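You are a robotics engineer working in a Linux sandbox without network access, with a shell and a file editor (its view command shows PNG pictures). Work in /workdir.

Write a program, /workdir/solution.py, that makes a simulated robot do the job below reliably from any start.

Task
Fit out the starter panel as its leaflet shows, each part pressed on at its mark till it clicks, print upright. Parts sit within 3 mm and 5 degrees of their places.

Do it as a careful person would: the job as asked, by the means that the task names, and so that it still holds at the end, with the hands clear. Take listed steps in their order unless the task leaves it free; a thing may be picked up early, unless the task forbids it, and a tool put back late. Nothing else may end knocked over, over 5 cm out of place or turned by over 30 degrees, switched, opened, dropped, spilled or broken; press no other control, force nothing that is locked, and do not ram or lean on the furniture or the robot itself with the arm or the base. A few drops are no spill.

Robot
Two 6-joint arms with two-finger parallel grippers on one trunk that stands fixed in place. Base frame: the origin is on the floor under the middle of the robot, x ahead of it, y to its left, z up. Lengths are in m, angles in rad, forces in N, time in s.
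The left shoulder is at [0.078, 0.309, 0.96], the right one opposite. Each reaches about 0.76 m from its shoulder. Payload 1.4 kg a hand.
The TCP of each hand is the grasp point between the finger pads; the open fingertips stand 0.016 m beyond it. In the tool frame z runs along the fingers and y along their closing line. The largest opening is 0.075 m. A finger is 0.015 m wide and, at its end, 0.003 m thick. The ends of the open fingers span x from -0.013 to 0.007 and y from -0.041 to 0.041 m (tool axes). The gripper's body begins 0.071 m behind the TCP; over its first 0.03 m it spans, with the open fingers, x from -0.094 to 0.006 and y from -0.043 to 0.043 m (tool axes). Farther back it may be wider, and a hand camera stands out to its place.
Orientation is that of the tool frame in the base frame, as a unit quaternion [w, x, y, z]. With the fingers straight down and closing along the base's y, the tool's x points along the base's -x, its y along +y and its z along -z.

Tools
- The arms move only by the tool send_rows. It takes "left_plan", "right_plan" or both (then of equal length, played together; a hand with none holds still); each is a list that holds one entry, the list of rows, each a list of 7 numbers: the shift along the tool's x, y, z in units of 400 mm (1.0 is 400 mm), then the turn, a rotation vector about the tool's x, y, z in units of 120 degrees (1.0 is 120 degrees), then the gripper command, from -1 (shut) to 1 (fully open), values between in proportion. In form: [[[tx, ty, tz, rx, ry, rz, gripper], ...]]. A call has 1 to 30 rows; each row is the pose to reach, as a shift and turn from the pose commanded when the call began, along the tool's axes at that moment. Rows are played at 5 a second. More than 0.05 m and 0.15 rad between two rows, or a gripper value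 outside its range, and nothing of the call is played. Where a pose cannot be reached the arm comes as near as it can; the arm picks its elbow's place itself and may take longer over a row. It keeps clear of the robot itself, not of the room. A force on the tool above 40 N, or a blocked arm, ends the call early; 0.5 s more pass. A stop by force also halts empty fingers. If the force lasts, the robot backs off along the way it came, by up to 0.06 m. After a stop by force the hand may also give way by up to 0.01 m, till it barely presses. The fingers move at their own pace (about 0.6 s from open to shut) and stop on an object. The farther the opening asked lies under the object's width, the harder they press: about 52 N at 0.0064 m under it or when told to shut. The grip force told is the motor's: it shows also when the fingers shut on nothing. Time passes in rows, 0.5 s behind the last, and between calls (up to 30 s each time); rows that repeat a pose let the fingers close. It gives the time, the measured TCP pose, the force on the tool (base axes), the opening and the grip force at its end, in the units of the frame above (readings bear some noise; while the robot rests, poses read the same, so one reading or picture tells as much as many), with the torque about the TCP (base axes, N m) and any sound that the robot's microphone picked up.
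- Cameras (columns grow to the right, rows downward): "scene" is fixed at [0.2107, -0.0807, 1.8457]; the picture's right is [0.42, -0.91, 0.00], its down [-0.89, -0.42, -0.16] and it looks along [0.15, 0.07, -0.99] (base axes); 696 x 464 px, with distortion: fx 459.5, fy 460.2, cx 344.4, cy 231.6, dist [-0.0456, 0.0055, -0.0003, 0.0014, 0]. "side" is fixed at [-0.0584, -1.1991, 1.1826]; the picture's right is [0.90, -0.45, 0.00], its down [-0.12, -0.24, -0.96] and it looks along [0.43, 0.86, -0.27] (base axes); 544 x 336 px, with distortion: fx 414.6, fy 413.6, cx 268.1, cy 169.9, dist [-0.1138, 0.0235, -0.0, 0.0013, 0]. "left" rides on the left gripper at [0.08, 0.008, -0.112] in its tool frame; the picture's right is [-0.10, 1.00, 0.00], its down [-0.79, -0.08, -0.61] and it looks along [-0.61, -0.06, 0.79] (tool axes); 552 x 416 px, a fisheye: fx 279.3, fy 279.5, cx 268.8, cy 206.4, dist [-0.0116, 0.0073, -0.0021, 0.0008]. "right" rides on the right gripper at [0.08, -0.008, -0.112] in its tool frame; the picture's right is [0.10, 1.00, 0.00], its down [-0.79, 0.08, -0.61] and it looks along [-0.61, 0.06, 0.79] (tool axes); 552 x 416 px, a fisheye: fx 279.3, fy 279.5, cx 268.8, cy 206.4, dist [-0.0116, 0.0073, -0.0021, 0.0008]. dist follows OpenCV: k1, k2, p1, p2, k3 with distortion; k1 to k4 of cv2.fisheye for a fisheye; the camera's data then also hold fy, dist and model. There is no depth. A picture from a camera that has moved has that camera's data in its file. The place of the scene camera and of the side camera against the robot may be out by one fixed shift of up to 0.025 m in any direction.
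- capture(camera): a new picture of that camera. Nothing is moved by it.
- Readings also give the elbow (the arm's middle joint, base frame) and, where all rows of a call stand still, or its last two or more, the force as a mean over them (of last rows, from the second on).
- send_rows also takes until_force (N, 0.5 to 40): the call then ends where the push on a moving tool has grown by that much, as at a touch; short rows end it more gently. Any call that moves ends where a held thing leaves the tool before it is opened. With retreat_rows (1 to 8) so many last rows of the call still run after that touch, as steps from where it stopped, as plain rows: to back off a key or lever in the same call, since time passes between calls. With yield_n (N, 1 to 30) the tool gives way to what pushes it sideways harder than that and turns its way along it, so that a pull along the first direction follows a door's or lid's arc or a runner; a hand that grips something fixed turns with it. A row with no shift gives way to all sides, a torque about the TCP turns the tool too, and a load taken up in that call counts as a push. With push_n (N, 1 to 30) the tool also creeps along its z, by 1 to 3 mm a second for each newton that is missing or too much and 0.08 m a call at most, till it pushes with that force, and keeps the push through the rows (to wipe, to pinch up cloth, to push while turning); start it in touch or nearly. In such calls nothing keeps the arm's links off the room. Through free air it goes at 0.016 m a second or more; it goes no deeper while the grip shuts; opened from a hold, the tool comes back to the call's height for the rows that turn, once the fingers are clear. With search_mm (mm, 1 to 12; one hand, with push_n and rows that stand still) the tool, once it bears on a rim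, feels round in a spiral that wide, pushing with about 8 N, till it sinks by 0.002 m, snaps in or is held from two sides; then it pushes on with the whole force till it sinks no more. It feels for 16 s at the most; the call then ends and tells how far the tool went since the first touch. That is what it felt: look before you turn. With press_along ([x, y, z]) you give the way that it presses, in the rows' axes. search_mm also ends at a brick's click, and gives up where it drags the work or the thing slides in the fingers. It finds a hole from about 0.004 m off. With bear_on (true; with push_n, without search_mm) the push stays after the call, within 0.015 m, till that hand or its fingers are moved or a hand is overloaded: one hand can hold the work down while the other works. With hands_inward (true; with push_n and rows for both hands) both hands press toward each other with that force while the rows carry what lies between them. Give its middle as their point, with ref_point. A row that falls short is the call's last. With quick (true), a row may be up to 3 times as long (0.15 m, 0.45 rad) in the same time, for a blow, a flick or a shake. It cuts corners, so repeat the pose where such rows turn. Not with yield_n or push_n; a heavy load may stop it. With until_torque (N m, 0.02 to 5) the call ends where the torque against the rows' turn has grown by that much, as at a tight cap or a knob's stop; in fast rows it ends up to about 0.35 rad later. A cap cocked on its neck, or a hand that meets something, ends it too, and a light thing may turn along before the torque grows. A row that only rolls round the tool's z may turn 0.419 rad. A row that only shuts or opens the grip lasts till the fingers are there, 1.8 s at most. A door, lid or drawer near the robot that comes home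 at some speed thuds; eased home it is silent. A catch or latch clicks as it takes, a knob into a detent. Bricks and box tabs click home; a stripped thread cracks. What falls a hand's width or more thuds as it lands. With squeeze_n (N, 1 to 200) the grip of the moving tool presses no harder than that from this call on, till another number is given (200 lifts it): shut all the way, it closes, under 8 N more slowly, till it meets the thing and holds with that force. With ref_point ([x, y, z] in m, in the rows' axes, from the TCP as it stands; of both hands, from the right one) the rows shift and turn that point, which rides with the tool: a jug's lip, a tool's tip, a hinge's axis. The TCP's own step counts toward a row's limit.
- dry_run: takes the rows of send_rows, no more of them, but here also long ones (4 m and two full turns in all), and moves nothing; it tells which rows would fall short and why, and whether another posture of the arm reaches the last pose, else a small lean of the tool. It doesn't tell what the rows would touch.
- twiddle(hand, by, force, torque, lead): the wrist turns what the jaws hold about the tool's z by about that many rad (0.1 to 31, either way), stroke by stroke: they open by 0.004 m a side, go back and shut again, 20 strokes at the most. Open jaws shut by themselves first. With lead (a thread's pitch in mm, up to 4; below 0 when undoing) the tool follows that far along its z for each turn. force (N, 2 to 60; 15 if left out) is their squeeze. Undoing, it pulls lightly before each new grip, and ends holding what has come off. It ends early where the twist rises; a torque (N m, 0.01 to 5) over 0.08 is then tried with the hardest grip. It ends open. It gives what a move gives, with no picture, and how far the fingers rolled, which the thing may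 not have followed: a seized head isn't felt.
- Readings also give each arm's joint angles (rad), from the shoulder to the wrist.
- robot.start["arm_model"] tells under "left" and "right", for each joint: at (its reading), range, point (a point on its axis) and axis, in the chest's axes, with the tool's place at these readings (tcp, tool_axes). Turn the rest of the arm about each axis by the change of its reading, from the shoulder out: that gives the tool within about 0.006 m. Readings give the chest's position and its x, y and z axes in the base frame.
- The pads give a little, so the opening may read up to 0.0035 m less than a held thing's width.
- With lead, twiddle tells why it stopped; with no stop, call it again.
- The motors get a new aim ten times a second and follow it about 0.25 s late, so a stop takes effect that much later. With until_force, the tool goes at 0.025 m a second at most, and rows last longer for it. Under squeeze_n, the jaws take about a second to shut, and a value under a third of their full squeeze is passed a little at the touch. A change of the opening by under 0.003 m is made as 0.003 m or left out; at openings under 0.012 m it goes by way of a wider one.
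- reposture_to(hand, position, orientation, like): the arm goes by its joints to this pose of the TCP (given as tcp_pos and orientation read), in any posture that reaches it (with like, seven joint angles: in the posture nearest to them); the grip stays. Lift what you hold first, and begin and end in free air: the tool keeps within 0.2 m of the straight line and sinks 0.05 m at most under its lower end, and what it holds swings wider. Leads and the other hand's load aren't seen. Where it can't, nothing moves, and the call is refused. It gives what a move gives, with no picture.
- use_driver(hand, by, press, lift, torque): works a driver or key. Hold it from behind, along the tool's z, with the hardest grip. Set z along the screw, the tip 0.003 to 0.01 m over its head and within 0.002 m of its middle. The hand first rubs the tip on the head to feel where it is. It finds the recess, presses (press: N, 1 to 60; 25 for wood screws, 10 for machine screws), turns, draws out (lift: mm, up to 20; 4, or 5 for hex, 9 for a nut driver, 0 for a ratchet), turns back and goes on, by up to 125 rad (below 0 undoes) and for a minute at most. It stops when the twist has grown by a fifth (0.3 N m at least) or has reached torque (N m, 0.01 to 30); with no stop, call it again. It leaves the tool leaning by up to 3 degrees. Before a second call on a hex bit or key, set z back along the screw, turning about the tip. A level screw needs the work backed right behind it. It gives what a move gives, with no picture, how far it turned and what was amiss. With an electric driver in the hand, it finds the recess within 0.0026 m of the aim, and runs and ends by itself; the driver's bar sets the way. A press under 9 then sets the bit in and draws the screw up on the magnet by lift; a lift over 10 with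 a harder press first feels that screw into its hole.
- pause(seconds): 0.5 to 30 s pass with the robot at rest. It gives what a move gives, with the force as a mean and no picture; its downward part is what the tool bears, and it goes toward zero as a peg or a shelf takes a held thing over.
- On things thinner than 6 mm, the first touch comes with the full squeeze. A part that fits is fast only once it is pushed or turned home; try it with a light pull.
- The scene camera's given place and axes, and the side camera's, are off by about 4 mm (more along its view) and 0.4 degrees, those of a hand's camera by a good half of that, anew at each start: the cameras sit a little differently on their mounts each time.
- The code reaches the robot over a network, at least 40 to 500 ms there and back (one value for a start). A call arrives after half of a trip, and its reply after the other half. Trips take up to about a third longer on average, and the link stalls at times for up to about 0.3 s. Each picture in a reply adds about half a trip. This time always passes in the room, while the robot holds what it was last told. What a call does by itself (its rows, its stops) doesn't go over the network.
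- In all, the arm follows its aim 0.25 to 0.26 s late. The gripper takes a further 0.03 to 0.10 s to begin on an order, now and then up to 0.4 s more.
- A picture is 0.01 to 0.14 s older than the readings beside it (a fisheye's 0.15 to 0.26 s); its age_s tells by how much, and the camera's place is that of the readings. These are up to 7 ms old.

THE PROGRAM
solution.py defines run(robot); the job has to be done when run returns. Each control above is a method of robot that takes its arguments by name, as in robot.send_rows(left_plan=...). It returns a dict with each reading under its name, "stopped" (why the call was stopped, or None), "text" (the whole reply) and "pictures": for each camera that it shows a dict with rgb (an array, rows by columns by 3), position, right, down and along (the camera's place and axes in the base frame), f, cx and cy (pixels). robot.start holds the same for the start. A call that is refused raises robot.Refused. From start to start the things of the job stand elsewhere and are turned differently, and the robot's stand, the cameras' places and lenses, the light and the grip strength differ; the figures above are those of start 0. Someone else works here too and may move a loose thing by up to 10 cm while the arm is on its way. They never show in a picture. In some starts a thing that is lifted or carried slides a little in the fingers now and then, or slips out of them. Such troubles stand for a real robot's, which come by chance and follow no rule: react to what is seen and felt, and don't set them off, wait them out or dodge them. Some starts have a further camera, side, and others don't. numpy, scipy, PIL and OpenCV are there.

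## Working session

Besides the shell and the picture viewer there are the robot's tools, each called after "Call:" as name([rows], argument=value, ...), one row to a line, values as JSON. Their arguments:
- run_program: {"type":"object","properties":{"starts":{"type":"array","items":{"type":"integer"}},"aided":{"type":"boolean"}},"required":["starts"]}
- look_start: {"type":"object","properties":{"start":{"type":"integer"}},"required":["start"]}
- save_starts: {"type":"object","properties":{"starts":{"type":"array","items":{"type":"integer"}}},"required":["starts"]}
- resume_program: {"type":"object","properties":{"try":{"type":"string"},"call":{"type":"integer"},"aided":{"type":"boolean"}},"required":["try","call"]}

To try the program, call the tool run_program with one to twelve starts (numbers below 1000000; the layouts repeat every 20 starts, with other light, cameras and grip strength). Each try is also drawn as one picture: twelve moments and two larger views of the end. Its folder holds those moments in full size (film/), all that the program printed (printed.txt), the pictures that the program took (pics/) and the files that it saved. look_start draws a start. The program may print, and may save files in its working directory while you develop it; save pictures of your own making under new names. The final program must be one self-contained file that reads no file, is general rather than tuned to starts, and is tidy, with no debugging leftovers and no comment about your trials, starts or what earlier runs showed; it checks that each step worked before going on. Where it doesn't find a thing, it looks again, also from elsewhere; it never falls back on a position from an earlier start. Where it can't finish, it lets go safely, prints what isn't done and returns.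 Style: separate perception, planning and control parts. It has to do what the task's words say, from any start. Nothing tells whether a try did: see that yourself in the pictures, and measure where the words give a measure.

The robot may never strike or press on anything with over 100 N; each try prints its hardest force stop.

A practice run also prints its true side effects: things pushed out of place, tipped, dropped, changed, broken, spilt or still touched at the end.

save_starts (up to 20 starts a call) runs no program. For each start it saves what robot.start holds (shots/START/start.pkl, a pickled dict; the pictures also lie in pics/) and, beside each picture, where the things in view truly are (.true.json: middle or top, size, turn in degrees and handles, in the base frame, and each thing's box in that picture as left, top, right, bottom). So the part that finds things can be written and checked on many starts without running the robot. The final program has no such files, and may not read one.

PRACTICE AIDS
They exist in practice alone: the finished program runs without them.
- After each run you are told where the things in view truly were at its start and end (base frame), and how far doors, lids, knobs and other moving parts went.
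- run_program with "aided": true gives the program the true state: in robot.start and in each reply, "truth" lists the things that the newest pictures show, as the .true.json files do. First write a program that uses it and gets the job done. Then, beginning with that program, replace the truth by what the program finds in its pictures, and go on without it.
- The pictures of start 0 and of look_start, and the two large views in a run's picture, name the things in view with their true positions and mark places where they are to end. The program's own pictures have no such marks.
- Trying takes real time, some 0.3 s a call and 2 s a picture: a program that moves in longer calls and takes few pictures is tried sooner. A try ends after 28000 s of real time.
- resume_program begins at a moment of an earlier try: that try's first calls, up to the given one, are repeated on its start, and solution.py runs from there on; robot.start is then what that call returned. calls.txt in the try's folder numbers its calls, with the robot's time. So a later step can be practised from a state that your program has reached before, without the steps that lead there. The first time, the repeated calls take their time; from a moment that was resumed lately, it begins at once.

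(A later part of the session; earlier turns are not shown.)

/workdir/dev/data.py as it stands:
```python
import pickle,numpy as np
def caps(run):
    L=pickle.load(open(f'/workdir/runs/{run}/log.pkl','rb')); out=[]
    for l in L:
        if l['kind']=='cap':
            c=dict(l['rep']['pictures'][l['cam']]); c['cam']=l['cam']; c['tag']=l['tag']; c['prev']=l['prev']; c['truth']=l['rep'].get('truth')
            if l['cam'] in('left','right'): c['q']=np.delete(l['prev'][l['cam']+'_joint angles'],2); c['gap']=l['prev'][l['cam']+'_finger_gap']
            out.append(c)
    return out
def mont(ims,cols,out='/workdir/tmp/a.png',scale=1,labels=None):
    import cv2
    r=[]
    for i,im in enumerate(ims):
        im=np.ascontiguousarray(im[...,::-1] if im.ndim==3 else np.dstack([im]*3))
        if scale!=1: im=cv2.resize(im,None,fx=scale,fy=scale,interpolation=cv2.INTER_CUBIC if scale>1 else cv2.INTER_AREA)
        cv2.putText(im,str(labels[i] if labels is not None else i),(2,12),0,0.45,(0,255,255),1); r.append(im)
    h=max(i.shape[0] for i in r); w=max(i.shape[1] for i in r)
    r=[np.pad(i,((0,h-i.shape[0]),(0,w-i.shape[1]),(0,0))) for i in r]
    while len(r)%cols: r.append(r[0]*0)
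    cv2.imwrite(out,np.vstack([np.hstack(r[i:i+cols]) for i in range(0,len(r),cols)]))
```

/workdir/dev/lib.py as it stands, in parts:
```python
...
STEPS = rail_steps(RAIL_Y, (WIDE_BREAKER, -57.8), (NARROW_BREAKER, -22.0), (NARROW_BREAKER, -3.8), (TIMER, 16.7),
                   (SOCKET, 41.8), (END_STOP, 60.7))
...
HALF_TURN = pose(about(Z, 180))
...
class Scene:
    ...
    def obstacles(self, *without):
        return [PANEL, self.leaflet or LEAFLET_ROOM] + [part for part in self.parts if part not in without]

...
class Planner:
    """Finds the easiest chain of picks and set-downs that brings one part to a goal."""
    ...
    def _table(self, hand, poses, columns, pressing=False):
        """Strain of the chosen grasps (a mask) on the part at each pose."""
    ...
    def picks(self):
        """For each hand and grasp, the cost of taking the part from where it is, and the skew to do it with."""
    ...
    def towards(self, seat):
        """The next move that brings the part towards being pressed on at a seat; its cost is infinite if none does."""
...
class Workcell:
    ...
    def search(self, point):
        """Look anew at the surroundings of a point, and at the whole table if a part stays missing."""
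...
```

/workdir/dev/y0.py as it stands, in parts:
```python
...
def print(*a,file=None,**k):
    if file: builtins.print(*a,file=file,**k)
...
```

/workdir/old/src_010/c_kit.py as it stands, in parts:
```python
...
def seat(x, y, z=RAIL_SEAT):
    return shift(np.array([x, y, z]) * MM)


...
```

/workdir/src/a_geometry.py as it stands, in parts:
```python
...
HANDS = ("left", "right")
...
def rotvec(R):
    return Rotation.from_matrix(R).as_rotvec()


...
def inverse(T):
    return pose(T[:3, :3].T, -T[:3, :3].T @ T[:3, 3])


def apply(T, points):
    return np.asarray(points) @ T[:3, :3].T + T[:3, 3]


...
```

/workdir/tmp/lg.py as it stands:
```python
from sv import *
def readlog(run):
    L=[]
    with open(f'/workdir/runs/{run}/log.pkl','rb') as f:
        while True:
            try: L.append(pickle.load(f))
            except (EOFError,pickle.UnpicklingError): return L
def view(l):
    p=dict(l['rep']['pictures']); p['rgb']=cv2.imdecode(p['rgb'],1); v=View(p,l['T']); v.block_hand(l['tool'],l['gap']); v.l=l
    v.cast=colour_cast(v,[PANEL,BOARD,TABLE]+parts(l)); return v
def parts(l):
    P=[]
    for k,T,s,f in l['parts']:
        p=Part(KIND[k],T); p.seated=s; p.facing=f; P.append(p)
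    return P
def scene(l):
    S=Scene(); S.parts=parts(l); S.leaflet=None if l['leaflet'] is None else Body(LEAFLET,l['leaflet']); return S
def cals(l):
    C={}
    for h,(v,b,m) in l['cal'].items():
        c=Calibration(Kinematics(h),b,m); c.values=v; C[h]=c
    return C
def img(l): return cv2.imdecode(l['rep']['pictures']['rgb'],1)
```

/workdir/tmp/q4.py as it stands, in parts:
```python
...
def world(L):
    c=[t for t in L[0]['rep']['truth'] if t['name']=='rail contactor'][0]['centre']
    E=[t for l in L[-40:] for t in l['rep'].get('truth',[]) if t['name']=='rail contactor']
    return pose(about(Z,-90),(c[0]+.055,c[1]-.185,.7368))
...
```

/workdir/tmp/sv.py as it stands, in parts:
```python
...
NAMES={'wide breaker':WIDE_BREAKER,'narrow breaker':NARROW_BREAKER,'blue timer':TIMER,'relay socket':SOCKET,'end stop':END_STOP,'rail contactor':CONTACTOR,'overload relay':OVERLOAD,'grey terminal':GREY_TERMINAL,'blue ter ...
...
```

View /workdir/tmp/a.png

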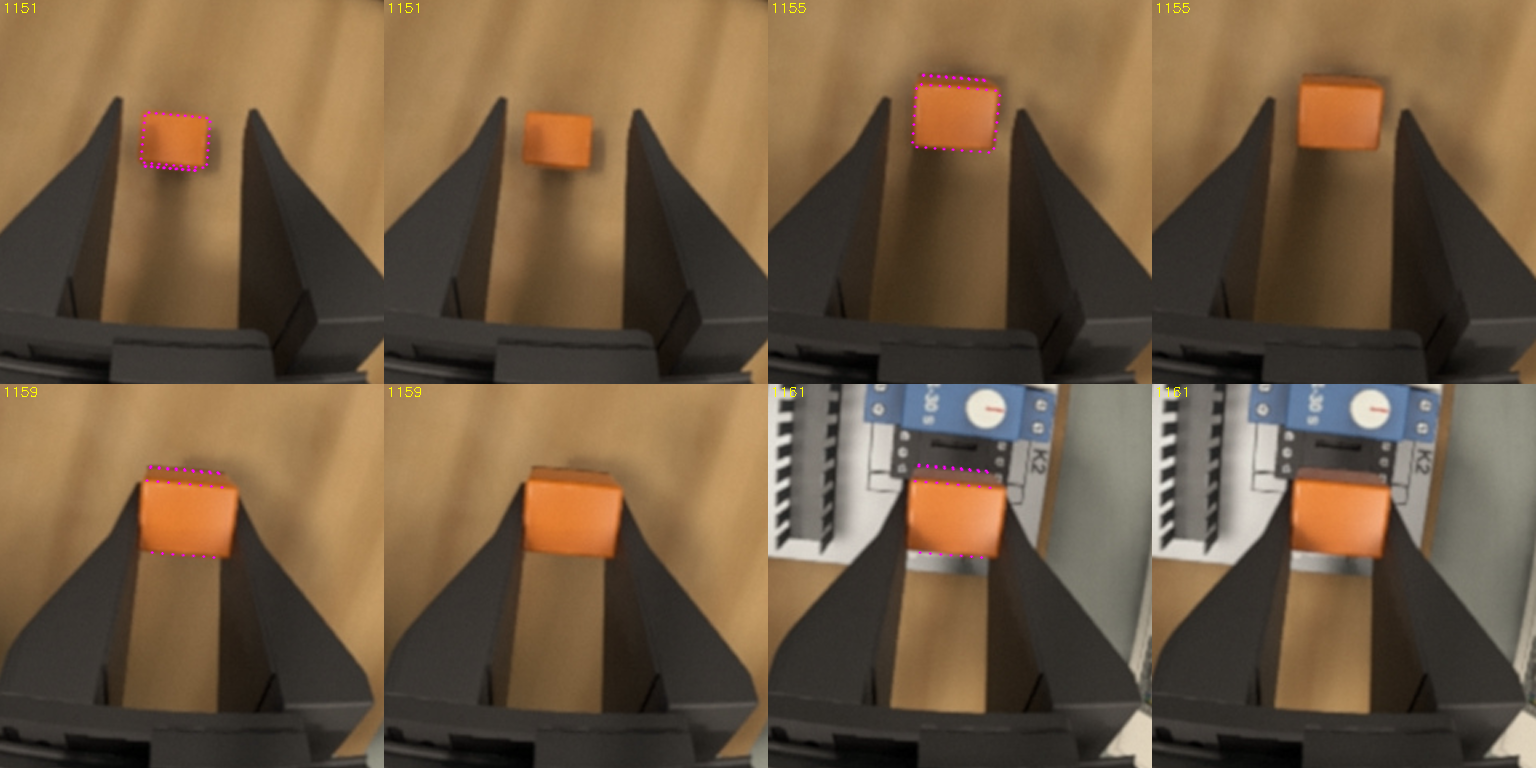

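```bash
cd /workdir; cat src/e_vision.py; sed -n 1,400p src/g_finding.py | awk '/^def (verify|orient|best_views|vantage|nearby|colour_cast)/{f=1} /^def /{if($2!~/^(verify|orient|best_views|vantage|nearby|colour_cast)/)f=0} f'
```

```text
# =============================================================================
# Perception: pictures, and fitting the models' edges to them
# =============================================================================

class View:
    """One picture with its lens, its camera's pose in the world and its usable pixels."""

    def __init__(self, picture, T):
        self.rgb = np.asarray(picture["rgb"], np.float32)
        self.T = T
        self.fisheye = picture.get("model") == "fisheye"
        self.focal = np.array([picture["f"], picture.get("fy", picture["f"])])
        self.centre = np.array([picture["cx"], picture["cy"]])
        self.dist = np.array(picture.get("dist", np.zeros(5)), float)
        self.usable = np.zeros(self.rgb.shape[:2], np.uint8)
        self.usable[2:-2, 2:-2] = 1
        if self.fisheye:
            rows, columns = np.indices(self.usable.shape)
            self.usable[np.hypot(columns - self.centre[0], rows - self.centre[1]) > 0.97 * self.focal[0]] = 0

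    @property
    def eye(self):
        return self.T[:3, 3]

    def project(self, points):
        x, y, z = np.moveaxis((points - self.eye) @ self.T[:3, :3], -1, 0)
        k = self.dist
        if self.fisheye:
            r = np.hypot(x, y) + 1e-12
            t = np.minimum(np.arctan2(r, z), 1.6)
            s = t * t
            scale = t * (1 + s * (k[0] + s * (k[1] + s * (k[2] + s * k[3])))) / r
            u, v = x * scale, y * scale
        else:
            z = np.maximum(z, 0.5 * np.hypot(x, y) + 1e-9)
            x, y = x / z, y / z
            s = x * x + y * y
            scale = 1 + s * (k[0] + s * (k[1] + s * k[4]))
            u = x * scale + 2 * k[2] * x * y + k[3] * (s + 2 * x * x)
            v = y * scale + k[2] * (s + 2 * y * y) + 2 * k[3] * x * y
        return np.stack([u, v], -1) * self.focal + self.centre

    def rays(self, pixels):
        K = np.array([[self.focal[0], 0, self.centre[0]], [0, self.focal[1], self.centre[1]], [0, 0, 1]])
        undistort = cv2.fisheye.undistortPoints if self.fisheye else cv2.undistortPoints
        flat = undistort(np.array(pixels, float).reshape(-1, 1, 2), K, self.dist)[:, 0]
        return unit(np.c_[flat, np.ones(len(flat))]) @ self.T[:3, :3].T

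    def sees(self, points):
        return lookup(self.usable, self.project(points)) > 0

    def block(self, corners, margin=2):
        """Rule out the pixels that a convex solid with these corners covers."""
        share = np.linspace(0, 1, 7)[:, None, None, None]
        pixels = self.project((corners[:, None] * share + corners[None] * (1 - share)).reshape(-1, 3))
        hull = cv2.convexHull(pixels.round().astype(np.int32))
        cv2.fillConvexPoly(self.usable, hull, 0)
        cv2.polylines(self.usable, [hull], True, 0, 2 * margin)

    def block_hand(self, tool, gap):
        for side in SIDES:
            for corners in finger_corners(side, gap):
                self.block(apply(tool, corners))
        self.block(apply(tool, np.where(CORNER_SIGNS, (7, 65, -62), (-94, -65, -140)) * MM))


def lookup(image, pixels):
    """Nearest-pixel values; places beyond the picture read its border."""
    columns = np.clip(pixels[..., 0] + 0.5, 0, image.shape[1] - 1).astype(int)
    rows = np.clip(pixels[..., 1] + 0.5, 0, image.shape[0] - 1).astype(int)
    return image[rows, columns]


class Outline:
    """The edge samples of some bodies that one view shows, and the contrast due at each."""

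    STEP = 0.5

    def __init__(self, view, bodies, others):
        self.view = view
        points = np.vstack([apply(b.T, b.shape.edge_points) for b in bodies])
        tangents = np.vstack([b.shape.edge_tangents @ b.T[:3, :3].T for b in bodies])
        printed = np.concatenate([b.shape.edge_printed for b in bodies])
        everything = list(bodies) + list(others)
        reach = np.linalg.norm(points - view.eye, axis=1)
        rays = (points - view.eye) / reach[:, None]
        across = np.cross(rays, tangents)
        length = np.linalg.norm(across, axis=1)
        keep = np.flatnonzero(view.sees(points) & (length > 0.25))
        keep = keep[cast(everything, view.eye, rays[keep], True)[0] > reach[keep] - 1.2 * MM]
        self.points, self.tangents, self.printed = points[keep], tangents[keep], printed[keep]
        aside = unit(across[keep]) * 1.3 / view.focal[0]
        (_, before, _), (_, after, _) = (cast(everything, view.eye, unit(rays[keep] + s * aside)) for s in (-1, 1))
        known = (np.minimum(before, after) >= 0) & (np.maximum(before, after) != PAINT["unknown"])
        contrast = np.log((PAINT_RGB[after] + 15) / (PAINT_RGB[before] + 15)) * known[:, None]
        brightness = contrast.mean(1)
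        hue = contrast - brightness[:, None]
        self.brighter = np.sign(brightness) * (np.abs(brightness) > 0.75)
        self.hue = unit(hue) * (np.linalg.norm(hue, axis=1, keepdims=True) > 0.2)
        self.weight = length[keep] * np.where((before != after) | self.printed, 1.0, 0.5)

    def measure(self, G, frame, reach):
        """With the bodies moved by G: how each sample shifts across its edge (pixels) for a twist
        about `frame`, and the edge strength (0 to 1) in steps across it, up to `reach` pixels."""
        view = self.view
        points, tangents = apply(G, self.points), self.tangents @ G[:3, :3].T
        across = unit(np.cross(points - view.eye, tangents))
        pixels, ahead, beside = view.project(np.array([points, points + 1e-4 * tangents, points + 1e-4 * across]))
        along = unit(ahead - pixels)
        normal = along[:, ::-1] * (1, -1)
        gain = ((beside - pixels) * normal).sum(1, keepdims=True) / 1e-4
        normal = normal * np.sign(gain)
        push = (np.abs(gain) * across) @ frame[:3, :3]
        jacobian = np.c_[push, np.cross(apply(inverse(frame), points), push)]

        offsets = np.arange(-reach - 3, reach + 3.01, self.STEP)
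        grid = pixels[:, None] + normal[:, None] * offsets[:, None]
        profile = sum(cv2.remap(view.rgb, (grid + k * along[:, None]).astype(np.float32), None, cv2.INTER_LINEAR)
                      for k in (-1.2, 0, 1.2)) / 3
        taps = np.arange(-4, 5)
        kernel = taps * np.exp(-taps ** 2 / 5.0)
        slope = cv2.filter2D(profile, -1, (kernel / (kernel @ taps) / self.STEP)[None])
        slope /= cv2.blur(profile, (25, 1), borderType=cv2.BORDER_REPLICATE) + 15
        brightness = slope.mean(2)
        wrong_way = brightness * self.brighter[:, None] < 0
        strength = np.abs(brightness) * np.where(wrong_way, 0.15, 1.0)
        hue_change = np.einsum("nkc,nc->nk", slope, self.hue)
        strength = np.maximum(strength * np.where(self.hue.any(1), 0.5, 1.0)[:, None] + 1.2 * hue_change, 0)
        if self.printed.any():
            level = cv2.GaussianBlur(profile[self.printed].mean(2), (5, 1), 1.0) + 15
            rims = np.roll(level, 4, 1), np.roll(level, -4, 1)
            strength[self.printed] = np.maximum((rims[0] + rims[1] - np.abs(rims[0] - rims[1]) / 2) / 2 / level - 1, 0)
        strength = strength * lookup(view.usable, grid)
        return jacobian, (strength / (strength + 0.06))[:, 6:-6]

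    @classmethod
    def peaks(cls, strength, spread):
        """Offset and height of the most likely edge along each profile."""
        offsets = (np.arange(strength.shape[1]) - strength.shape[1] // 2)[1:-1] * cls.STEP
        left, middle, right = strength[:, :-2], strength[:, 1:-1], strength[:, 2:]
        crest = (middle >= left) & (middle > right)
        best = (middle ** 2 * crest * np.exp(-0.5 * (offsets / spread) ** 2)).argmax(1)
        left, middle, right, crest = (a[np.arange(len(best)), best] for a in (left, middle, right, crest))
        fraction = np.clip(0.5 * (left - right) / (left - 2 * middle + right - 1e-9), -1, 1)
        return offsets[best] + cls.STEP * fraction, middle * crest


class Fit:
    """Moves bodies as one till their edges lie on those in the views.

    `doubt` is how far they may be out, as the deviations or the covariance of a twist about `frame`.
    Afterwards G is the motion in the world, `match` the share of the edges that were found and
    `information` what the edges tell about the twist."""

    def __init__(self, views, bodies, others, frame, doubt):
        self.frame = frame
        self.root = np.diag(doubt) if np.ndim(doubt) == 1 else np.linalg.cholesky(doubt)
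        self.prior = np.linalg.inv(self.root @ self.root.T)
        self.twist, self.information = np.zeros(6), np.zeros((6, 6))
        self.match = self.support = 0.0
        for searching in (True, False):
            moved = [Body(b.shape, self.G @ b.T) for b in bodies]
            self.traced_at = self.G
            self.outlines = [o for o in (Outline(v, moved, others) for v in views) if len(o.points) > 5]
            if not self.outlines:
                return
            self.weight = np.concatenate([o.weight for o in self.outlines])
            if searching:
                self._search()
            for spread in (3.0, 2.0) if searching else (1.5, 1.0):
                self._refine(spread)

    @property
    def G(self):
        return self.frame @ from_twist(self.twist) @ inverse(self.frame)

    @property
    def covariance(self):
        return np.linalg.inv(self.information + self.prior)

    def _measure(self, reach):
        results = [o.measure(self.G @ inverse(self.traced_at), self.frame, reach) for o in self.outlines]
        return np.vstack([r[0] for r in results]), np.vstack([r[1] for r in results])

    def _search(self):
        """Random search over the whole range of doubt, so that nearby wrong edges don't trap the fit."""
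        doubt = np.percentile(np.linalg.norm(self._measure(1)[0] @ self.root, axis=1), 80)
        if doubt < 1:
            return
        reach = int(min(2.5 * doubt + 2, 36))
        jacobian, strength = self._measure(reach)
        pick = slice(None, None, len(jacobian) // 300 + 1)
        jacobian, strength, weight = jacobian[pick] @ self.root, strength[pick], self.weight[pick]
        random = np.random.default_rng(0)
        best = np.zeros((1, 6))
        for scale in (1.0, 0.5, 0.25, 0.12):
            blur = max(0.6, 0.3 * scale * min(doubt, 12)) / Outline.STEP
            soft = cv2.dilate(strength.astype(np.float32) ** 2, np.ones((1, 2 * int(blur / 2) + 1)))
            soft = cv2.GaussianBlur(soft, (6 * int(blur) + 1, 1), blur)
            soft[:, [0, -1]] = 0
            trials = np.vstack([best, best[random.integers(len(best), size=500)] + scale * random.normal(size=(500, 6))])
            index = np.clip((trials @ jacobian.T + reach) / Outline.STEP + 0.5, 0, soft.shape[1] - 1).astype(int)
            score = soft[np.arange(len(soft)), index] @ weight / weight.sum() - 0.003 * (trials ** 2).sum(1)
            best = trials[np.argsort(-score)[:10]]
        self.twist = self.root @ best[0]

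    def _refine(self, spread):
        jacobian, strength = self._measure(int(2 * spread + 1))
        offsets, height = Outline.peaks(strength, spread)
        trust = self.weight * np.clip((height - 0.12) / 0.3, 0, 1)
        noise = 0.4 ** 2 * max(3.0, trust.sum() / 60)
        step = np.zeros(6)
        for _ in range(4):
            weight = trust / (1 + ((offsets - jacobian @ step) / (0.6 * spread)) ** 2) ** 2 / noise
            self.information = jacobian.T @ (weight[:, None] * jacobian)
            step = self.covariance @ (jacobian.T @ (weight * offsets) - self.prior @ self.twist)
        self.twist = to_twist(from_twist(step) @ from_twist(self.twist))
        self.support = trust @ np.exp(-0.5 * ((offsets - jacobian @ step) / 0.7) ** 2)
        self.match = self.support / self.weight.sum()
def colour_cast(view, bodies):
    """What the light and the camera add to a view's tones, judged by the board and the table round it."""
    pixels = np.argwhere(view.usable[::12, ::12])[:, ::-1] * 12
    rays = view.rays(pixels)
    depth, paints, _ = cast(bodies, view.eye, rays)
    near = BOARD.distance(view.eye + np.minimum(depth, 9)[:, None] * rays) < 0.05
    keep = near & np.isin(paints, [PAINT["wood"], PAINT["table"]])
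    if keep.sum() < 10:
        return np.zeros(3, np.float32)
    return np.median(tone(lookup(view.rgb, pixels[keep])) - tone(PAINT_RGB[paints[keep]]), 0).astype(np.float32)


def vantage(view, points):
    """How good a view is of these points: near, and from above."""
    offsets = view.eye - points
    return np.maximum(offsets[..., 2], 0) ** 4 / (offsets ** 2).sum(-1) ** 3


def best_views(views, body, count):
    merit = [vantage(view, body.middle) * view.sees(body.corners).mean() ** 3 for view in views]
    return [views[index] for index in np.argsort(merit)[::-1][:count] if merit[index] > 0.15 * max(merit)]


def orient(views, part, others):
    """Turn a part's pose half round if that is how the views show it."""
    if not part.kind.symmetric:
        part.facing += facing_evidence(views, part, others)
        if part.facing < 0:
            part.T, part.facing = part.T @ HALF_TURN, -part.facing


def nearby(body, others, reach=0.1):
    return [other for other in others if other is not body and other.distance(body.middle) < body.shape.radius + reach]


def verify(views, part, others, doubt=1.0, by_paint=0.5):
    """Fit a part that is about right to its best views; gives how well (0 to 1) they bear it out."""
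    views, others = best_views(views, part, 4), nearby(part, others)
    for scale in (doubt, 0.4):
        height, tilt = (0.7 * MM, 0.02) if part.seated or lay_flat(part) else (3 * MM, 0.1)
        fit = Fit(views, [part], others, shift(part.middle), scale * np.array([2 * MM, 2 * MM, height, tilt, tilt, 0.07]))
        part.T = fit.G @ part.T
        if fit.match < 0.3:
            break
    afloat = max(abs(overlap(part, others)) - 2.5 * MM, 0) * (not part.seated)
    return fit.match * paint_match(views, part, others) ** by_paint * np.exp(-afloat / (10 * MM))
```

```bash
cd /workdir/tmp; cat > q16.py <<'E'
from lg import *
from q4 import world
import re
# in-hand fits: what they changed and whether truth agrees
for run in sys.argv[1:]:
    L=readlog(run); W=world(L); F={}
    for s in open(f'/workdir/runs/{run}/out.txt'):
        m=re.search(r"#(\d+) m\S+ e\S+\s+load \[(.*?)\] \[(.*?)\]",s)
        if m: F[int(m.group(1))]=(m.group(2).replace("'",''),np.array(m.group(3).split(),float))
    tot=0
    for n,(ms,tw) in F.items():
        if n>=len(L) or 'held_T' not in L[n] or L[n]['load'] is None: continue
        l=L[n]; p=parts(l)[l['load']]; T=l['held_T']; tr=[t for t in l['rep']['truth'] if NAMES.get(t['name']) is p.kind]
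        if not tr: continue
        mid=apply(T,p.shape.middle); t=min(tr,key=lambda t:np.linalg.norm(apply(inverse(W),t['centre'])-mid)); c=apply(inverse(W),t['centre'])
        tilt=lambda T:np.degrees(np.arccos(T[2,2])); tot+=1
        e0,e1=(p.middle-c)*1000,(mid-c)*1000
        if abs(tw[4])>45 or np.linalg.norm(tw[:3])>2.5 or abs(tilt(T)-t.get('tilt',0))>3 or np.linalg.norm(e1)>3.5:
            print(run[-2:],n,p.kind.name[:9],'lift' if L[n-2]['held'] is None or L[n-3]['held'] is None else 'hov ',ms,'tw %.1f %.1f %d'%(tw[0],tw[2],tw[4]),'tilt %.0f>%.0f true %s'%(tilt(p.T),tilt(T),t.get('tilt')),'err',e0.round(1),'>',e1.round(1))
    print(tot)
E
python q16.py 014_start4{1,2,4,5,6,7}
```

```text
41 544 grey term lift 0.90, 0.90, 0.89 tw -0.8 -0.5 -3 tilt 90>90 true 90 err [  3.4  -0.4  -0.2] > [  3.6  -0.6   0.7]
43
42 965 end stop lift 0.66, 0.67, 0.68 tw 0.0 -0.1 21 tilt 81>81 true 90 err [ -0.5  -0.0  -0.3] > [ -0.4  -0.1  -0.2]
55
44 376 end stop lift 0.82, 0.82, 0.87 tw -0.6 -0.4 -11 tilt 90>91 true 90 err [ -4.2   1.3   0.3] > [ -4.4   1.4   1.1]
44 682 blue term lift 0.88, 0.88, 0.87 tw -0.7 -0.3 42 tilt 108>110 true 107 err [  0.6   0.2   0.4] > [  1.2   0.5   0.2]
44 759 green ter lift 0.86, 0.86, 0.87 tw -0.1 -0.1 -10 tilt 90>90 true 90 err [ -4.3   1.4   0.6] > [ -4.3   1.3   0.9]
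44 856 green ter lift 0.81, 0.81, 0.82 tw 0.8 0.6 65 tilt 0>4 true 0 err [  0.7   0.3  -0.4] > [  2.0   0.5  -0.2]
44 860 green ter hov  0.94, 0.94, 0.94 tw -0.6 -0.4 -69 tilt 1>5 true 5 err [ -0.8  -0.6  -0.4] > [  0.3  -0.6  -0.6]
44 967 green ter lift 0.86, 0.88, 0.88 tw 0.8 0.7 63 tilt 1>4 true 0 err [  1.8   0.7   0.0] > [  0.4   0.4   0.1]
44 969 green ter hov  0.88, 0.88, 0.88 tw -0.6 -0.3 -64 tilt 0>4 true 4 err [ -0.9  -0.3  -0.5] > [  0.2  -0.3  -0.9]
44 1074 green ter lift 0.88, 0.87, 0.88 tw 0.3 0.3 49 tilt 0>3 true 0 err [  1.6   0.4  -0.3] > [  0.9   0.3  -0.3]
44 1076 green ter hov  0.87, 0.87, 0.87 tw -0.4 -0.2 -50 tilt 0>3 true 3 err [ -0.8  -0.6  -0.9] > [  0.0  -0.6  -1.1]
44 1344 orange re hov  0.93, 0.91, 0.89 tw 1.2 0.7 -117 tilt 1>7 true 5 err [  2.0  -0.1   3.1] > [  1.3  -0.1   3.0]
44 1353 orange re hov  0.92, 0.95, 0.95 tw 0.2 -0.0 0 tilt 8>8 true 8 err [  1.5  -0.3   3.2] > [  1.7  -0.2   3.3]
79
45 86 wide brea lift 0.82, 0.82, 0.84 tw -2.7 -0.4 3 tilt 91>91 true 91 err [ -0.3  -1.3  -0.4] > [  0.4   0.7   1.6]
45 335 end stop lift 0.92, 0.96, 0.98 tw -2.4 3.2 -170 tilt 9>19 true 0 err [  4.7  -0.6  -1.7] > [  8.3  -0.7  -4.9]
45 382 end stop lift 0.91, 0.96, 0.98 tw -1.0 1.9 37 tilt 9>7 true 0 err [  3.6  -1.1  -1.7] > [  3.7  -1.1  -3.8]
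45 384 end stop hov  0.80, 0.87, 0.87 tw 2.0 -2.4 114 tilt 0>6 true 7 err [  3.3  -0.2  -3.6] > [  0.8   0.2  -0.5]
45 644 grey term lift 0.76, 0.76, 0.77 tw -0.4 -0.1 49 tilt 90>87 true 90 err [  0.8   1.3  -0.0] > [  0.9   1.2   0.1]
45 864 green ter lift 0.75, 0.76, 0.76 tw 2.6 1.8 6 tilt 1>1 true 0 err [  3.5   1.2   2.6] > [  1.2   0.4   0.8]
45 1131 orange re hov  0.93, 0.94, 0.94 tw 1.0 0.6 89 tilt 0>5 true 0 err [  0.6  -0.2  -2.4] > [ -1.5  -0.1  -2.1]
45 1161 orange re hov  0.78, 0.88, 0.91 tw -3.7 2.1 -133 tilt 0>8 true 2 err [ -0.6  -0.1  -0.6] > [  2.9  -0.1  -3.9]
45 1170 orange re hov  0.92, 0.83, 0.83 tw 0.3 0.1 14 tilt 6>5 true 5 err [ -3.3   0.4  -4.4] > [ -2.8   0.4  -4.5]
45 1191 orange re hov  0.79, 0.93, 0.95 tw -3.5 1.9 -135 tilt 1>8 true 2 err [  0.2  -0.4  -0.3] > [  3.6  -0.3  -3.2]
45 1203 orange re hov  0.97, 0.98, 0.98 tw 0.3 0.1 -24 tilt 164>163 true 167 err [  1.3   1.1   5.2] > [  1.3   1.2   5.1]
65
46 563 grey term lift 0.75, 0.76, 0.80 tw 3.4 1.7 19 tilt 1>1 true 0 err [  0.9   5.4   0.6] > [  0.7   2.1  -1.2]
43
47 222 timer lift 0.92, 0.92, 0.92 tw -0.2 -0.2 -5 tilt 92>91 true 91 err [ -2.7  -0.2   1.2] > [ -3.3  -0.0   1.2]
47 991 end stop lift 0.60, 0.66, 0.66 tw 0.6 -1.6 51 tilt 81>81 true 88 err [  1.4  -0.1  -0.7] > [  0.5   0.1   0.8]
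47 1135 orange re lift 0.69, 0.79, 0.85 tw -2.0 1.0 -206 tilt 90>78 true 90 err [  1.2  -0.4   1.1] > [  2.3   0.2  -0.4]
47 1138 orange re hov  0.88, 0.87, 0.91 tw -0.2 0.3 7 tilt 0>0 true 12 err [ -3.1   0.4   2.2] > [ -3.4   0.3   2.2]
47 1156 orange re hov  0.88, 0.87, 0.89 tw -0.2 0.2 -1 tilt 1>1 true 11 err [ -1.8   0.5   1.2] > [ -2.1   0.5   1.2]
47 1179 orange re hov  0.89, 0.90, 0.93 tw -0.1 0.2 -1 tilt 0>1 true 12 err [ -3.1   0.6   2.1] > [ -3.3   0.6   2.1]
47 1207 orange re hov  0.90, 0.90, 0.91 tw -0.1 0.2 0 tilt 1>1 true 12 err [ -3.7   1.0   2.6] > [ -3.9   1.0   2.6]
47 1232 orange re hov  0.89, 0.89, 0.86 tw -0.1 0.1 -1 tilt 0>0 true 12 err [ -3.5   0.4   2.2] > [ -3.7   0.5   2.2]
47 1253 orange re hov  0.94, 0.94, 0.94 tw -0.1 0.1 -1 tilt 1>1 true 12 err [ -3.2  -0.3   2.0] > [ -3.3  -0.2   2.0]
59
```

```bash
cd /workdir; cat src/g_finding.py | awk 'BEGIN{f=1} /^def /{f=($2!~/^(verify|orient|best_views|vantage|nearby|colour_cast|search_panel|find_leaflet|find_fingertips)/)} f'; awk '/^STEP 5/{f=1} /^STEP 6/{f=0} f' runs/014_start45/out.txt | cut -c1-200 | head -12
```

```text
# =============================================================================
# Perception: finding the loose parts
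# =============================================================================

def tone(rgb):
    """Brightness, warmth and greenness, on a logarithmic scale."""
    return np.log(rgb + np.float32(15)) @ np.float32([[1 / 3, 1, -0.5], [1 / 3, 0, 1], [1 / 3, -1, -0.5]])


def likeness(tones, paints):
    """How well (0 to 1) tones pass for these paints, in light or shade."""
    due = tone(PAINT_RGB[paints]).astype(np.float32)
    error = tones - due
    leeway = 0.11 + 0.25 * np.hypot(due[..., 1], due[..., 2])
    return np.exp(-0.5 * ((error[..., 0] / 0.42) ** 2 + (error[..., 1] ** 2 + 3 * error[..., 2] ** 2) / leeway ** 2))


def ground_height(points):
    """The height of the board or the table under points, rounded off at the board's edge."""
    outside = (np.abs(points - BOARD.middle) - BOARD.shape.size / 2)[..., :2].max(-1)
    return np.interp(outside, (-0.01, 0.03), (BOARD_Z, TABLE_Z))


class Sweep:
    """The level edges and the tones that several views agree on, at each point of a block over the ground."""

    CELL, BORDER, DIRECTIONS = 3 * MM, 34, 12

    def __init__(self, views, low, high, taken, height=0.085):
        x, y = (np.arange(a, b, self.CELL) for a, b in zip(low[:2], high[:2]))
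        self.ground = np.dstack(np.meshgrid(x, y, [0.0]))
        self.ground[..., 2] = ground_height(self.ground)
        self.layers = np.zeros((int(height / self.CELL) + 1, len(y), len(x), 6), np.float32)
        for view in views:
            self._add(view)
        self.layers[..., :5] /= self.layers[..., 5:] + 0.3
        self.maps, self.taken = {}, taken

    def _add(self, view):
        left, top, width, height = cv2.boundingRect(((vantage(view, self.ground) > 1.5) & view.sees(self.ground)).astype(np.uint8))
        if min(width, height) < 8:
            return
        window = np.s_[top:top + height, left:left + width]
        tones = tone(view.rgb) - view.cast
        usable = cv2.erode(view.usable, np.ones((5, 5)))
        for index, layer in enumerate(self.layers):
            points = self.ground[window] + index * self.CELL * Z
            pixels = view.project(points).astype(np.float32)
            flat = cv2.remap(tones, cv2.resize(pixels, None, fx=2, fy=2), None, cv2.INTER_LINEAR)
            dx, dy = (cv2.Sobel(flat, -1, k, 1 - k, scale=0.25) for k in (1, 0))
            xx, yy, xy = (cv2.GaussianBlur(cv2.resize(product @ np.float32([1, 1, 2]), (width, height)), (3, 3), 0.55)
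                          for product in (dx * dx, dy * dy, dx * dy))
            energy = xx + yy + 0.02
            values = np.dstack([(yy - xx) / energy, -2 * xy / energy, cv2.resize(flat, (width, height)), np.ones_like(xx)])
            layer[window] += values * (vantage(view, points) * lookup(usable, pixels))[..., None]

    def _map(self, level, feature):
        """How plainly (0 to 255) one level shows an edge in some direction or, for higher numbers, a paint."""
        if (level, feature) not in self.maps:
            layer = self.layers[min(level, len(self.layers) - 1)]
            if feature < self.DIRECTIONS:
                angle = 2 * np.pi * feature / self.DIRECTIONS
                values = np.clip(layer[..., 0] * np.cos(angle) + layer[..., 1] * np.sin(angle), 0, 1)
            else:
                values = likeness(layer[..., 2:5] * (1 + 0.3 / (layer[..., 5:] + 1e-6)), feature - self.DIRECTIONS)
            self.maps[level, feature] = np.pad((255 * values).astype(np.uint8), self.BORDER)
        return self.maps[level, feature]

    def _mean(self, points, features):
        rows, columns = self.ground.shape[:2]
        total = np.zeros((rows, columns), np.uint16)
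        cells = (points / self.CELL).round().astype(int) + (self.BORDER, self.BORDER, 0)
        for (x, y, level), feature in zip(cells.tolist(), features.tolist()):
            total += self._map(level, feature)[y:y + rows, x:x + columns]
        return total * np.float32(1 / 255 / len(points))

    @staticmethod
    def _top_view(body):
        """The edges (points, headings) and the faces (points, paints) that a body shows from above."""
        shape, R = body.shape, body.T[:3, :3]
        up = np.tile(R[2], (len(shape.edge_points), 1))
        tangents = shape.edge_tangents @ R.T
        free = [np.isinf(shape.cast(shape.edge_points + np.array([x, y, 5]) @ R * 0.2 * MM, up, True)[0])
                for x in SIDES for y in SIDES]
        edges = np.flatnonzero(np.all(free, 0) & (np.abs(tangents[:, 2]) < 0.75))
        spots = np.random.default_rng(0).uniform(body.corners.min(0) + 2 * MM, body.corners.max(0) - 2 * MM, (80, 3))
        rays = unit(spots - 10 * Z)
        depth, paints, _ = cast([body], 10 * Z, rays)
        faces = np.flatnonzero((paints >= 0) & (paints != PAINT["unknown"]))[:24]
        edges = edges[::len(edges) // 56 + 1]
        return (apply(body.T, shape.edge_points[edges]), np.arctan2(tangents[edges, 1], tangents[edges, 0]),
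                10 * Z + depth[faces, None] * rays[faces], paints[faces])

    def candidates(self, shape, attitude, count, lift=0.0):
        """The likeliest poses, with their scores, of a shape that rests in this attitude, at any heading."""
        body = Body(shape, pose(attitude, -attitude @ shape.middle))
        body.T[2, 3] += lift - body.corners[:, 2].min()
        edges, headings, faces, paints = self._top_view(body)
        yaws = np.linspace(0, 360, 4 * int(0.8 * np.hypot(*edges.T[:2]).max() / self.CELL + 2), endpoint=False)
        scores = []
        for yaw in yaws:
            R = about(Z, yaw)
            directions = ((headings + np.radians(yaw)) / np.pi * self.DIRECTIONS).round().astype(int) % self.DIRECTIONS
            scores.append(self._mean(edges @ R.T, directions) * np.sqrt(self._mean(faces @ R.T, paints + self.DIRECTIONS)))
        free = room(self.ground[..., None, :] + body.middle, 0, self.taken) > min(shape.size.min() / 2, 0.012) - 2 * MM
        scores, found = np.array(scores) * free, []
        for _ in range(count):
            index, row, column = np.unravel_index(scores.argmax(), scores.shape)
            found.append((scores[index, row, column], pose(about(Z, yaws[index]), self.ground[row, column]) @ body.T))
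            alike = np.abs((yaws - yaws[index] + 180) % 360 - 180) < 40
            scores[alike, max(row - 6, 0):row + 7, max(column - 6, 0):column + 7] = 0
        return found


def pixels_on(view, body, count):
    """A grid of about so many usable pixels, over the body's place in a view."""
    corners = view.project(body.corners)
    u, v = (np.linspace(a, b, int(count ** 0.5)) for a, b in zip(corners.min(0), corners.max(0)))
    pixels = np.dstack(np.meshgrid(u, v)).reshape(-1, 2)
    return pixels[lookup(view.usable, pixels) > 0]


def paint_match(views, body, others):
    """How well (0 to 1) the views show a body's paints where they are due."""
    scores = [[0.0]]
    for view in views:
        pixels = pixels_on(view, body, 300)
        if len(pixels):
            _, paints, owner = cast([body] + others, view.eye, view.rays(pixels))
            mine = (owner == 0) & (paints != PAINT["unknown"])
            scores.append(likeness(tone(lookup(view.rgb, pixels[mine])) - view.cast, paints[mine]))
    return np.concatenate(scores).mean()


def facing_evidence(views, part, others):
    """Above zero where the views show the part as posed rather than turned half round."""
    evidence = 0.0
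    for view in views:
        pixels = pixels_on(view, part, 9000)
        if len(pixels) < 100:
            continue
        rays = view.rays(pixels)
        posed, turned = (cast([Body(part.kind.printed, T)] + others, view.eye, rays)[1]
                         for T in (part.T, part.T @ HALF_TURN))
        differ = (posed != turned) & (np.minimum(posed, turned) >= 0)
        area = len(np.unique(pixels[differ].round(), axis=0))
        if area < 20:
            continue
        seen = tone(cv2.remap(view.rgb, pixels[None, differ].astype(np.float32), None, cv2.INTER_LINEAR)[0]) - view.cast
        misfits = []
        for paints in (posed[differ], turned[differ]):
            error = seen - tone(PAINT_RGB[paints])
            misfits.append(error[:, 0].var() + (error[:, 1:] ** 2 @ (1, 3)).mean() + 0.01)
        evidence += np.log(misfits[1] / misfits[0]) * min(area / 150, 1)
    return evidence


def overlap(body, others):
    """How deep a body lies in the others; below zero, how far it is from them."""
    points = apply(body.T, np.vstack([body.shape.edge_points, 0.7 * body.shape.edge_points + 0.3 * body.shape.middle]))
    return -min([other.distance(points).min() for other in nearby(body, others, 0.02)] + [0.02])


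def lay_flat(part):
    """Make a part that nearly lies flat on the board or the table do so; tells whether it does."""
    attitude = max(ATTITUDES, key=lambda attitude: attitude[2] @ part.T[2, :3])
    tilt = np.cross(part.T[:3, :3] @ attitude[2], Z)
    T = shift(part.middle) @ pose(turn(tilt)) @ shift(-part.middle) @ part.T
    drop = min(np.array([BOARD_Z, TABLE_Z]) - apply(T, part.shape.corners)[:, 2].min(), key=abs)
    flat = np.linalg.norm(tilt) * part.shape.radius < 3.5 * MM and abs(drop) < 3 * MM
    if flat:
        part.T = shift(drop * Z) @ T
    return flat


def find_parts(views, kinds, known, low, high, attitudes, lifts=(0.0,), least=0.36):
    """Search a stretch of the table for one part of each listed kind, beside the bodies already known."""
    sweep = Sweep(views, low, high, [body for body in known if body not in (BOARD, TABLE)], 0.085 + max(lifts))
    trials = []
    for kind in dict.fromkeys(kinds):
        count = 2 * kinds.count(kind) + 3
        candidates = [candidate for attitude in attitudes(kind) for lift in lifts
                      for candidate in sweep.candidates(kind.shape, attitude, count, lift)]
        for _, T in sorted(candidates, key=lambda candidate: -candidate[0])[:count + len(candidates) // 12]:
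            part = Part(kind, T)
            trials.append((verify(views, part, known), part))
    found = []
    for merit, part in sorted(trials, key=lambda trial: -trial[0]):
        wanted = sum(other.kind is part.kind for other in found) < kinds.count(part.kind)
        if merit > least and wanted and max(overlap(part, found), overlap(part, known) - 2 * MM) < 3 * MM:
            found.append(part)
    for part in found:
        orient(best_views(views, part, 6), part, nearby(part, known + found))
        verify(views, part, known + found, 0.4)
    return found


def usual_attitudes(kind):
    """Standing, and lying on a side."""
    return [np.eye(3), about(Y, 90), about(Y, -90)][:1 if kind is COVER else 2 if kind.symmetric else 3] + (
        [about(X, 90)] if kind is RELAY else [])


STEP 5 end stop right press cost 5.2 at [215.1 -95.1   8.6] up [-0. -0.  1.] z [-0.4 -0.  -0.9] pad [ 0.   0.  27.9] y [0. 1. 0.] # 327 cpu 62 min 19
f1.8     #329 m0.71 e1.2      confirm end stop 0.59 moved 0.5 0.2
f0.9 0.9     #331 m0.69 e0.9      confirm end stop 0.78 moved 3.5 9.1
f1.3 1.4    gap 47.0 of 47.8
f1.0     #335 m0.76 e1.0      load ['0.92', '0.96', '0.98'] [  -2.4    0.     3.2    4.1 -170.4   -6.1]
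   then False 7.6 [210.  -75.   -7.8] z [-0.5 -0.1 -0.8]
f1.1 f1.1 1.2     #338 m0.67 e0.5   at [-1.  -0.7  1.1  0.4  5.1  3.7] 1.7
f1.1     #344 m0.69 e0.6      confirm end stop 0.26 moved 2.5 10.0
  SETBACK the end stop didn't stay as it was set down
  SEARCH [211.7 -83.2   4.6] []
f1.2     #346 m0.72 e2.1f3.1     #348 m0.69 e1.7f2.3     #350 m0.69 e0.6f2.5     #352 m0.81 e1.6f0.7     #354 m0.81 e1.5      confirm grey terminal 0.88 moved 0.2 0.1
      confirm grey terminal 0.75 moved 0.4 0.2
```

```bash
cd /workdir; grep -n -E "^STEP|FAILED|SETBACK|SEARCH|MISSING" runs/014_start46/out.txt | cut -c1-170 | sed -n 1,14p; cat tmp/p5.py; for r in 40 47 49; do grep -B6 "in the way\|doesn't show\|near the" runs/014_start$r/out.txt | cut -c1-220; echo; done
```

```text
1:f1.6 f6.9 f3.2 f2.6 f2.2 f2.7 f2.3 f2.0 f2.3 f1.9 f1.0 f2.1 f1.6 f6.4 f3.6 f1.4 f1.5 f5.5 f5.4 f1.8 f5.2 f2.9 f2.9 f2.9 f6.4 f3.2 f2.6 f2.4 f2.4 f2.3 f1.6 MISSING []
2:STEP 0 wide breaker left down cost 10.5 at [-203.6  140.    18.3] up [ 1.  -0.1  0.2] z [ 0.2  0.5 -0.8] pad [ 0.   0.  62.7] y [0. 1. 0.] # 71 cpu 25 min 3
10:STEP 0 wide breaker left press cost 3.3 at [-224.6   58.6   29.3] up [ 0. -0.  1.] z [ 0.1 -0.  -1. ] pad [ 0.   0.  56.6] y [ 0. -1.  0.] # 91 cpu 26 min 4
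31:STEP 1 narrow breaker left press cost 6.7 at [-325.5  -54.9   29.2] up [-0. -0.  1.] z [ 0.1 -0.  -1. ] pad [ 4.3  0.  56.6] y [0. 1. 0.] # 119 cpu 29 min 7
51:STEP 2 narrow breaker left press cost 7.6 at [-325.4   65.5   29.3] up [-0. -0.  1.] z [ 0.2 -0.  -1. ] pad [ 4.3  0.  62.7] y [0. 1. 0.] # 164 cpu 33 min 9
82:STEP 3 timer left down cost 7.8 at [-411.8   16.9   -5.9] up [ 1. -0. -0.] z [ 0.4  0.3 -0.9] pad [ 6.4  0.  62.4] y [0. 1. 0.] # 224 cpu 37 min 13
91:STEP 3 timer left press cost 8.1 at [-325.7  -33.    27.3] up [0. 0. 1.] z [-0.4 -0.1 -0.9] pad [ 6.4  0.  62.4] y [0. 1. 0.] # 248 cpu 39 min 14
129:STEP 4 contactor left down cost 3.0 at [-185.1  -55.    31.6] up [-0. -0.  1.] z [-0.  -0.3 -1. ] pad [ 0.   0.  41.9] y [-1. -0.  0.] # 341 cpu 43 min 21
137:STEP 4 duct cover left down cost 7.9 at [-225.3 -145.3   -2.7] up [0. 0. 1.] z [ 0.1 -0.  -1. ] pad [0.  0.  9.2] y [ 0. -1. -0.] # 360 cpu 45 min 22
146:FAILED 4
147:STEP 5 end stop right press cost 7.0 at [215.1 -95.    8.9] up [-0.  0.  1.] z [-0.   0.3 -1. ] pad [ 0.   0.  19.4] y [-1. -0. -0.] # 384 cpu 49 min 22
166:STEP 6 contactor left press cost 3.0 at [-179.7  -33.8   31.7] up [0. 0. 1.] z [-0.  0. -1.] pad [ 0.   0.  63.9] y [-1. -0.  0.] # 412 cpu 50 min 24
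195:STEP 7 overload relay right press cost 6.0 at [179.9  80.1  28.7] up [-0.  0.  1.] z [-0.3  0.  -1. ] pad [12.9  0.  58.9] y [ 0. -1. -0.] # 468 cpu 52 min 28
214:STEP 8 grey terminal right down cost 7.9 at [165.1 -10.1  13.4] up [-0. -0.  1.] z [ 0.  0. -1.] pad [ 0.   0.  21.1] y [1. 0. 0.] # 499 cpu 60 min 31
from sv import *
n,kn,k=sys.argv[1:4]
C,lT,P=pickle.load(open(f'tmp/w_{n}.pkl','rb')); S=Scene(); S.parts=[Part(KIND[k],T) for k,T in P]; S.leaflet=Body(LEAFLET,lT)
p=sorted([p for p in S.parts if p.kind.name.startswith(kn)],key=lambda p:p.middle[1])[int(k)]; G=grasps_of(p.kind); print(p.T)
for h in HANDS:
  R=[]
  for d,sk in SKEWS:
    t=p.T@G.T@sk; i=np.flatnonzero((t[:,2,2]<-.25)&(abs(t[:,2,1])<.7)); t=t[i]; a=t.copy(); a[:,:3,3]+=HOVER*way_out(a); op=Planner._opening(G.width[i],d)
    q,qa=C[h].joints(t),C[h].joints(a); sp=Space(C[h],[]); ce,ra,own=sp.spheres(q,op); oa=sp.spheres(qa,op)[2]; g=room(ce,ra,[BOARD,TABLE]); th=room(ce,ra,S.obstacles(p))
    for j in range(len(i)): m=np.array([(joint_slack(q[j])-.09)*100,(joint_slack(qa[j])-.06)*100,own[j]*1000,oa[j]*1000,g[j]*3000,th[j]*1000]); R.append((m.min(),d,m.round(1),q[j],t[j,:3,2]))
  for r in sorted(R,key=lambda r:-r[0])[:4]: print(h[0],*r[1:])
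      confirm timer 0.65 moved 0.2 0.0
STEP 0 wide breaker left down cost 32.6 at [-197.7  154.9   15.6] up [ 1.   0.  -0.2] z [ 0.2  0.5 -0.8] pad [22.   0.  62.7] y [-0. -1. -0.] # 129 cpu 53 min 7
f5.2     #131 m0.89 e9.9      confirm wide breaker 0.80 moved 3.8 0.8
f1.0 1.0     #133 m0.79 e9.8      confirm wide breaker 0.77 moved 4.3 0.7
f1.5 1.5    gap 47.1 of 44.6
f1.9     #137 m0.82 e7.0      load ['0.27', '0.29', '0.29'] [  1.7  -0.5   1.  -10.3 -12.5 -10.5]
  SETBACK the wide breaker doesn't show in the hand as it was taken
--
   F25 [ -1.1   0.1  -0.6 -16.1  16.3   1.4]
   click at [ -1.8  -0.  -18.3]
f2.5     #441 m0.85 e1.4      confirm narrow breaker 0.71 moved 0.8 0.8
   SEATED narrow breaker [  1.6  -0.1  -0.3 -13.7  -1.9  -3.7]
STEP 3 timer left down cost 14.9 at [-268.5   65.2   27.3] up [-0. -0.  1.] z [-0. -0. -1.] pad [ 0.   0.  56.3] y [ 0. -1.  0.] # 441 cpu 94 min 27
f3.2 f5.7     #445 m0.98 e1.7      confirm timer 0.77 moved 0.4 0.4
f5.2 5.6 6.1 6.2 5.8 f0.6   SETBACK something is in the way of the left hand

   click at [  0.7  -0.2 -18.3]
f2.3     #462 m0.83 e1.9      confirm end stop 0.80 moved 0.4 0.4
   SEATED end stop [ 0.2  0.1  0.   5.6 -1.7 -1.9]
STEP 6 grey terminal right down cost 12.8 at [ -33.9 -158.1   -1.8] up [-1.  0.  0.] z [-0.2  0.1 -1. ] pad [-3.6  0.  24.3] y [ 0. -0. -1.] # 462 cpu 89 min 26
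f2.1 f2.8     #468 m0.79 e1.7      confirm grey terminal 0.81 moved 0.7 0.4
f2.3 2.3     #470 m0.74 e1.5      confirm grey terminal 0.75 moved 0.1 0.5
f5.9 5.9 5.5 5.4 5.4 f1.7   SETBACK something is in the way of the right hand

   click at [ -2.   -0.9 -18.3]
f0.5     #982 m0.81 e1.8      confirm grey terminal 0.63 moved 0.6 0.9
   SEATED grey terminal [ 1.2  0.1 -0.1  0.2 15.2 -2.1]
STEP 11 end stop right down cost 12.3 at [  17.7 -166.3   -2.8] up [-1. -0.  0.] z [-0.2 -0.1 -1. ] pad [-4.8  0.  19.4] y [0. 0. 1.] # 982 cpu 176 min 56
f3.3 f4.9     #987 m0.81 e1.2      confirm end stop 0.75 moved 0.7 0.5
f2.3 2.2     #989 m0.66 e0.7      confirm end stop 0.73 moved 0.9 1.1
f10.6 10.6 10.4 10.3 10.3 f1.6   SETBACK something is in the way of the right hand
```

```bash
cd /workdir/tmp; cat sv.py | head -30; cat > p6.py <<'E'
from lg import *
import time
run,n,k=sys.argv[1],int(sys.argv[2]),int(sys.argv[3])
L=readlog(run)
while 'T' not in L[n]: n-=1
l=L[n]; S=scene(l); C=cals(l); step=STEPS[k]
for h,c in C.items(): c.fingertips=getattr(c,'fingertips',None)
for p in S.loose:
    if p.kind is step.kind:
        P=Planner(C,S.obstacles(p),p); print(p.middle*1000,p.T[2,:3],'easiest',P.easiest_pick,{h:(np.isfinite(c).sum(),c.min()) for h,(c,_) in P.picks.items()})
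        goals=np.array([step.seat,step.seat@HALF_TURN]); 
        for h in HANDS:
            t=P._table(h,goals,True,True); print(h,np.isfinite(t).sum(),t.min())
        m=P.towards(step.seat); print(m.cost,m.pressing)
for p in S.fitted: print(p.kind.name,p.T[:3,3]*1000,rotvec(p.T[:3,:3])*1000)
E
python p6.py 014_start46 341 4
```

```text
import os; os.environ['OPENBLAS_NUM_THREADS']='1'
import sys,pickle,time; sys.path[:0]=['/workdir/dev','/workdir/tmp']
from libn import *
from data import mont
np.set_printoptions(suppress=True,linewidth=200,precision=2)
NAMES={'wide breaker':WIDE_BREAKER,'narrow breaker':NARROW_BREAKER,'blue timer':TIMER,'relay socket':SOCKET,'end stop':END_STOP,'rail contactor':CONTACTOR,'overload relay':OVERLOAD,'grey terminal':GREY_TERMINAL,'blue terminal':BLUE_TERMINAL,'green terminal':GREEN_TERMINAL,'orange relay':RELAY,'black contact block':CONTACT_BLOCK}
def load(run):
    L=pickle.load(open(f'/workdir/runs/{run}/log.pkl','rb')); V=[]
    for l in L:
        if l['kind']=='cap' and 'T' in l:
            v=View(l['rep']['pictures'][l['cam']],l['T'] if l['match']>.42 else l['T0']); v.block_hand(l['tool'] if l['match']>.42 else l['T0']@inverse(l['T'])@l['tool'],l['prev'][l['cam']+'_finger_gap']); v.l=l
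            if l['match']>.42 or l['tag']!='cal': V.append(v)
    tr=L[0]['rep']['truth']; c=[t for t in tr if t['name']=='rail contactor'][0]['centre']
    W=pose(about(Z,-90),(c[0]+.055,c[1]-.185,.733))
    return V,[(NAMES[t['name']],apply(inverse(W),t['centre']),t) for t in tr],L
def overlay(v,bodies,others=(),crop=None,scale=2):
    o=Outline(v,bodies,others); uv=v.project(o.points)
    if crop is None:
        c=v.project(bodies[0].middle).astype(int); crop=(c[0]-70,c[1]-70,140,140)
    x,y,w,h=crop
    im=cv2.warpAffine(v.rgb.clip(0,255).astype('u1'),np.array([[scale,0,-x*scale],[0,scale,-y*scale]],float),(int(w*scale),int(h*scale)),flags=cv2.INTER_CUBIC)
    for u in (uv-(x,y))*scale: cv2.circle(im,tuple((u*8).round().astype(int)),6,(255,0,255),-1,cv2.LINE_AA,3)
    return im
KIND={s[0].name:s[0] for s in STEPS}
def gt(run):
    B=[]
    for n,T,m in pickle.load(open('/workdir/tmp/gt.pkl','rb'))[run]:
        b=Body(KIND[n].shape,T); b.kind=KIND[n]; B.append(b)
    return B
RUNS=sorted(r for r in os.listdir('/workdir/runs') if r.startswith('009'))
[-262.26  -54.97    7.18] [ 0. -0.  1.] easiest 2.5115992322631007 {'left': (np.int64(215), np.float64(2.5115992322631007)), 'right': (np.int64(0), np.float64(inf))}
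left 0 inf
right 0 inf
inf True
wide breaker [-58.05  72.     0.43] [-14.     1.35   7.99]
narrow breaker [-22.38  71.72  -0.03] [-15.69  21.    22.49]
narrow breaker [-3.62 71.82 -0.12] [-17.94  11.16  -4.98]
timer [17.07 72.    0.4 ] [0. 0. 0.]
```

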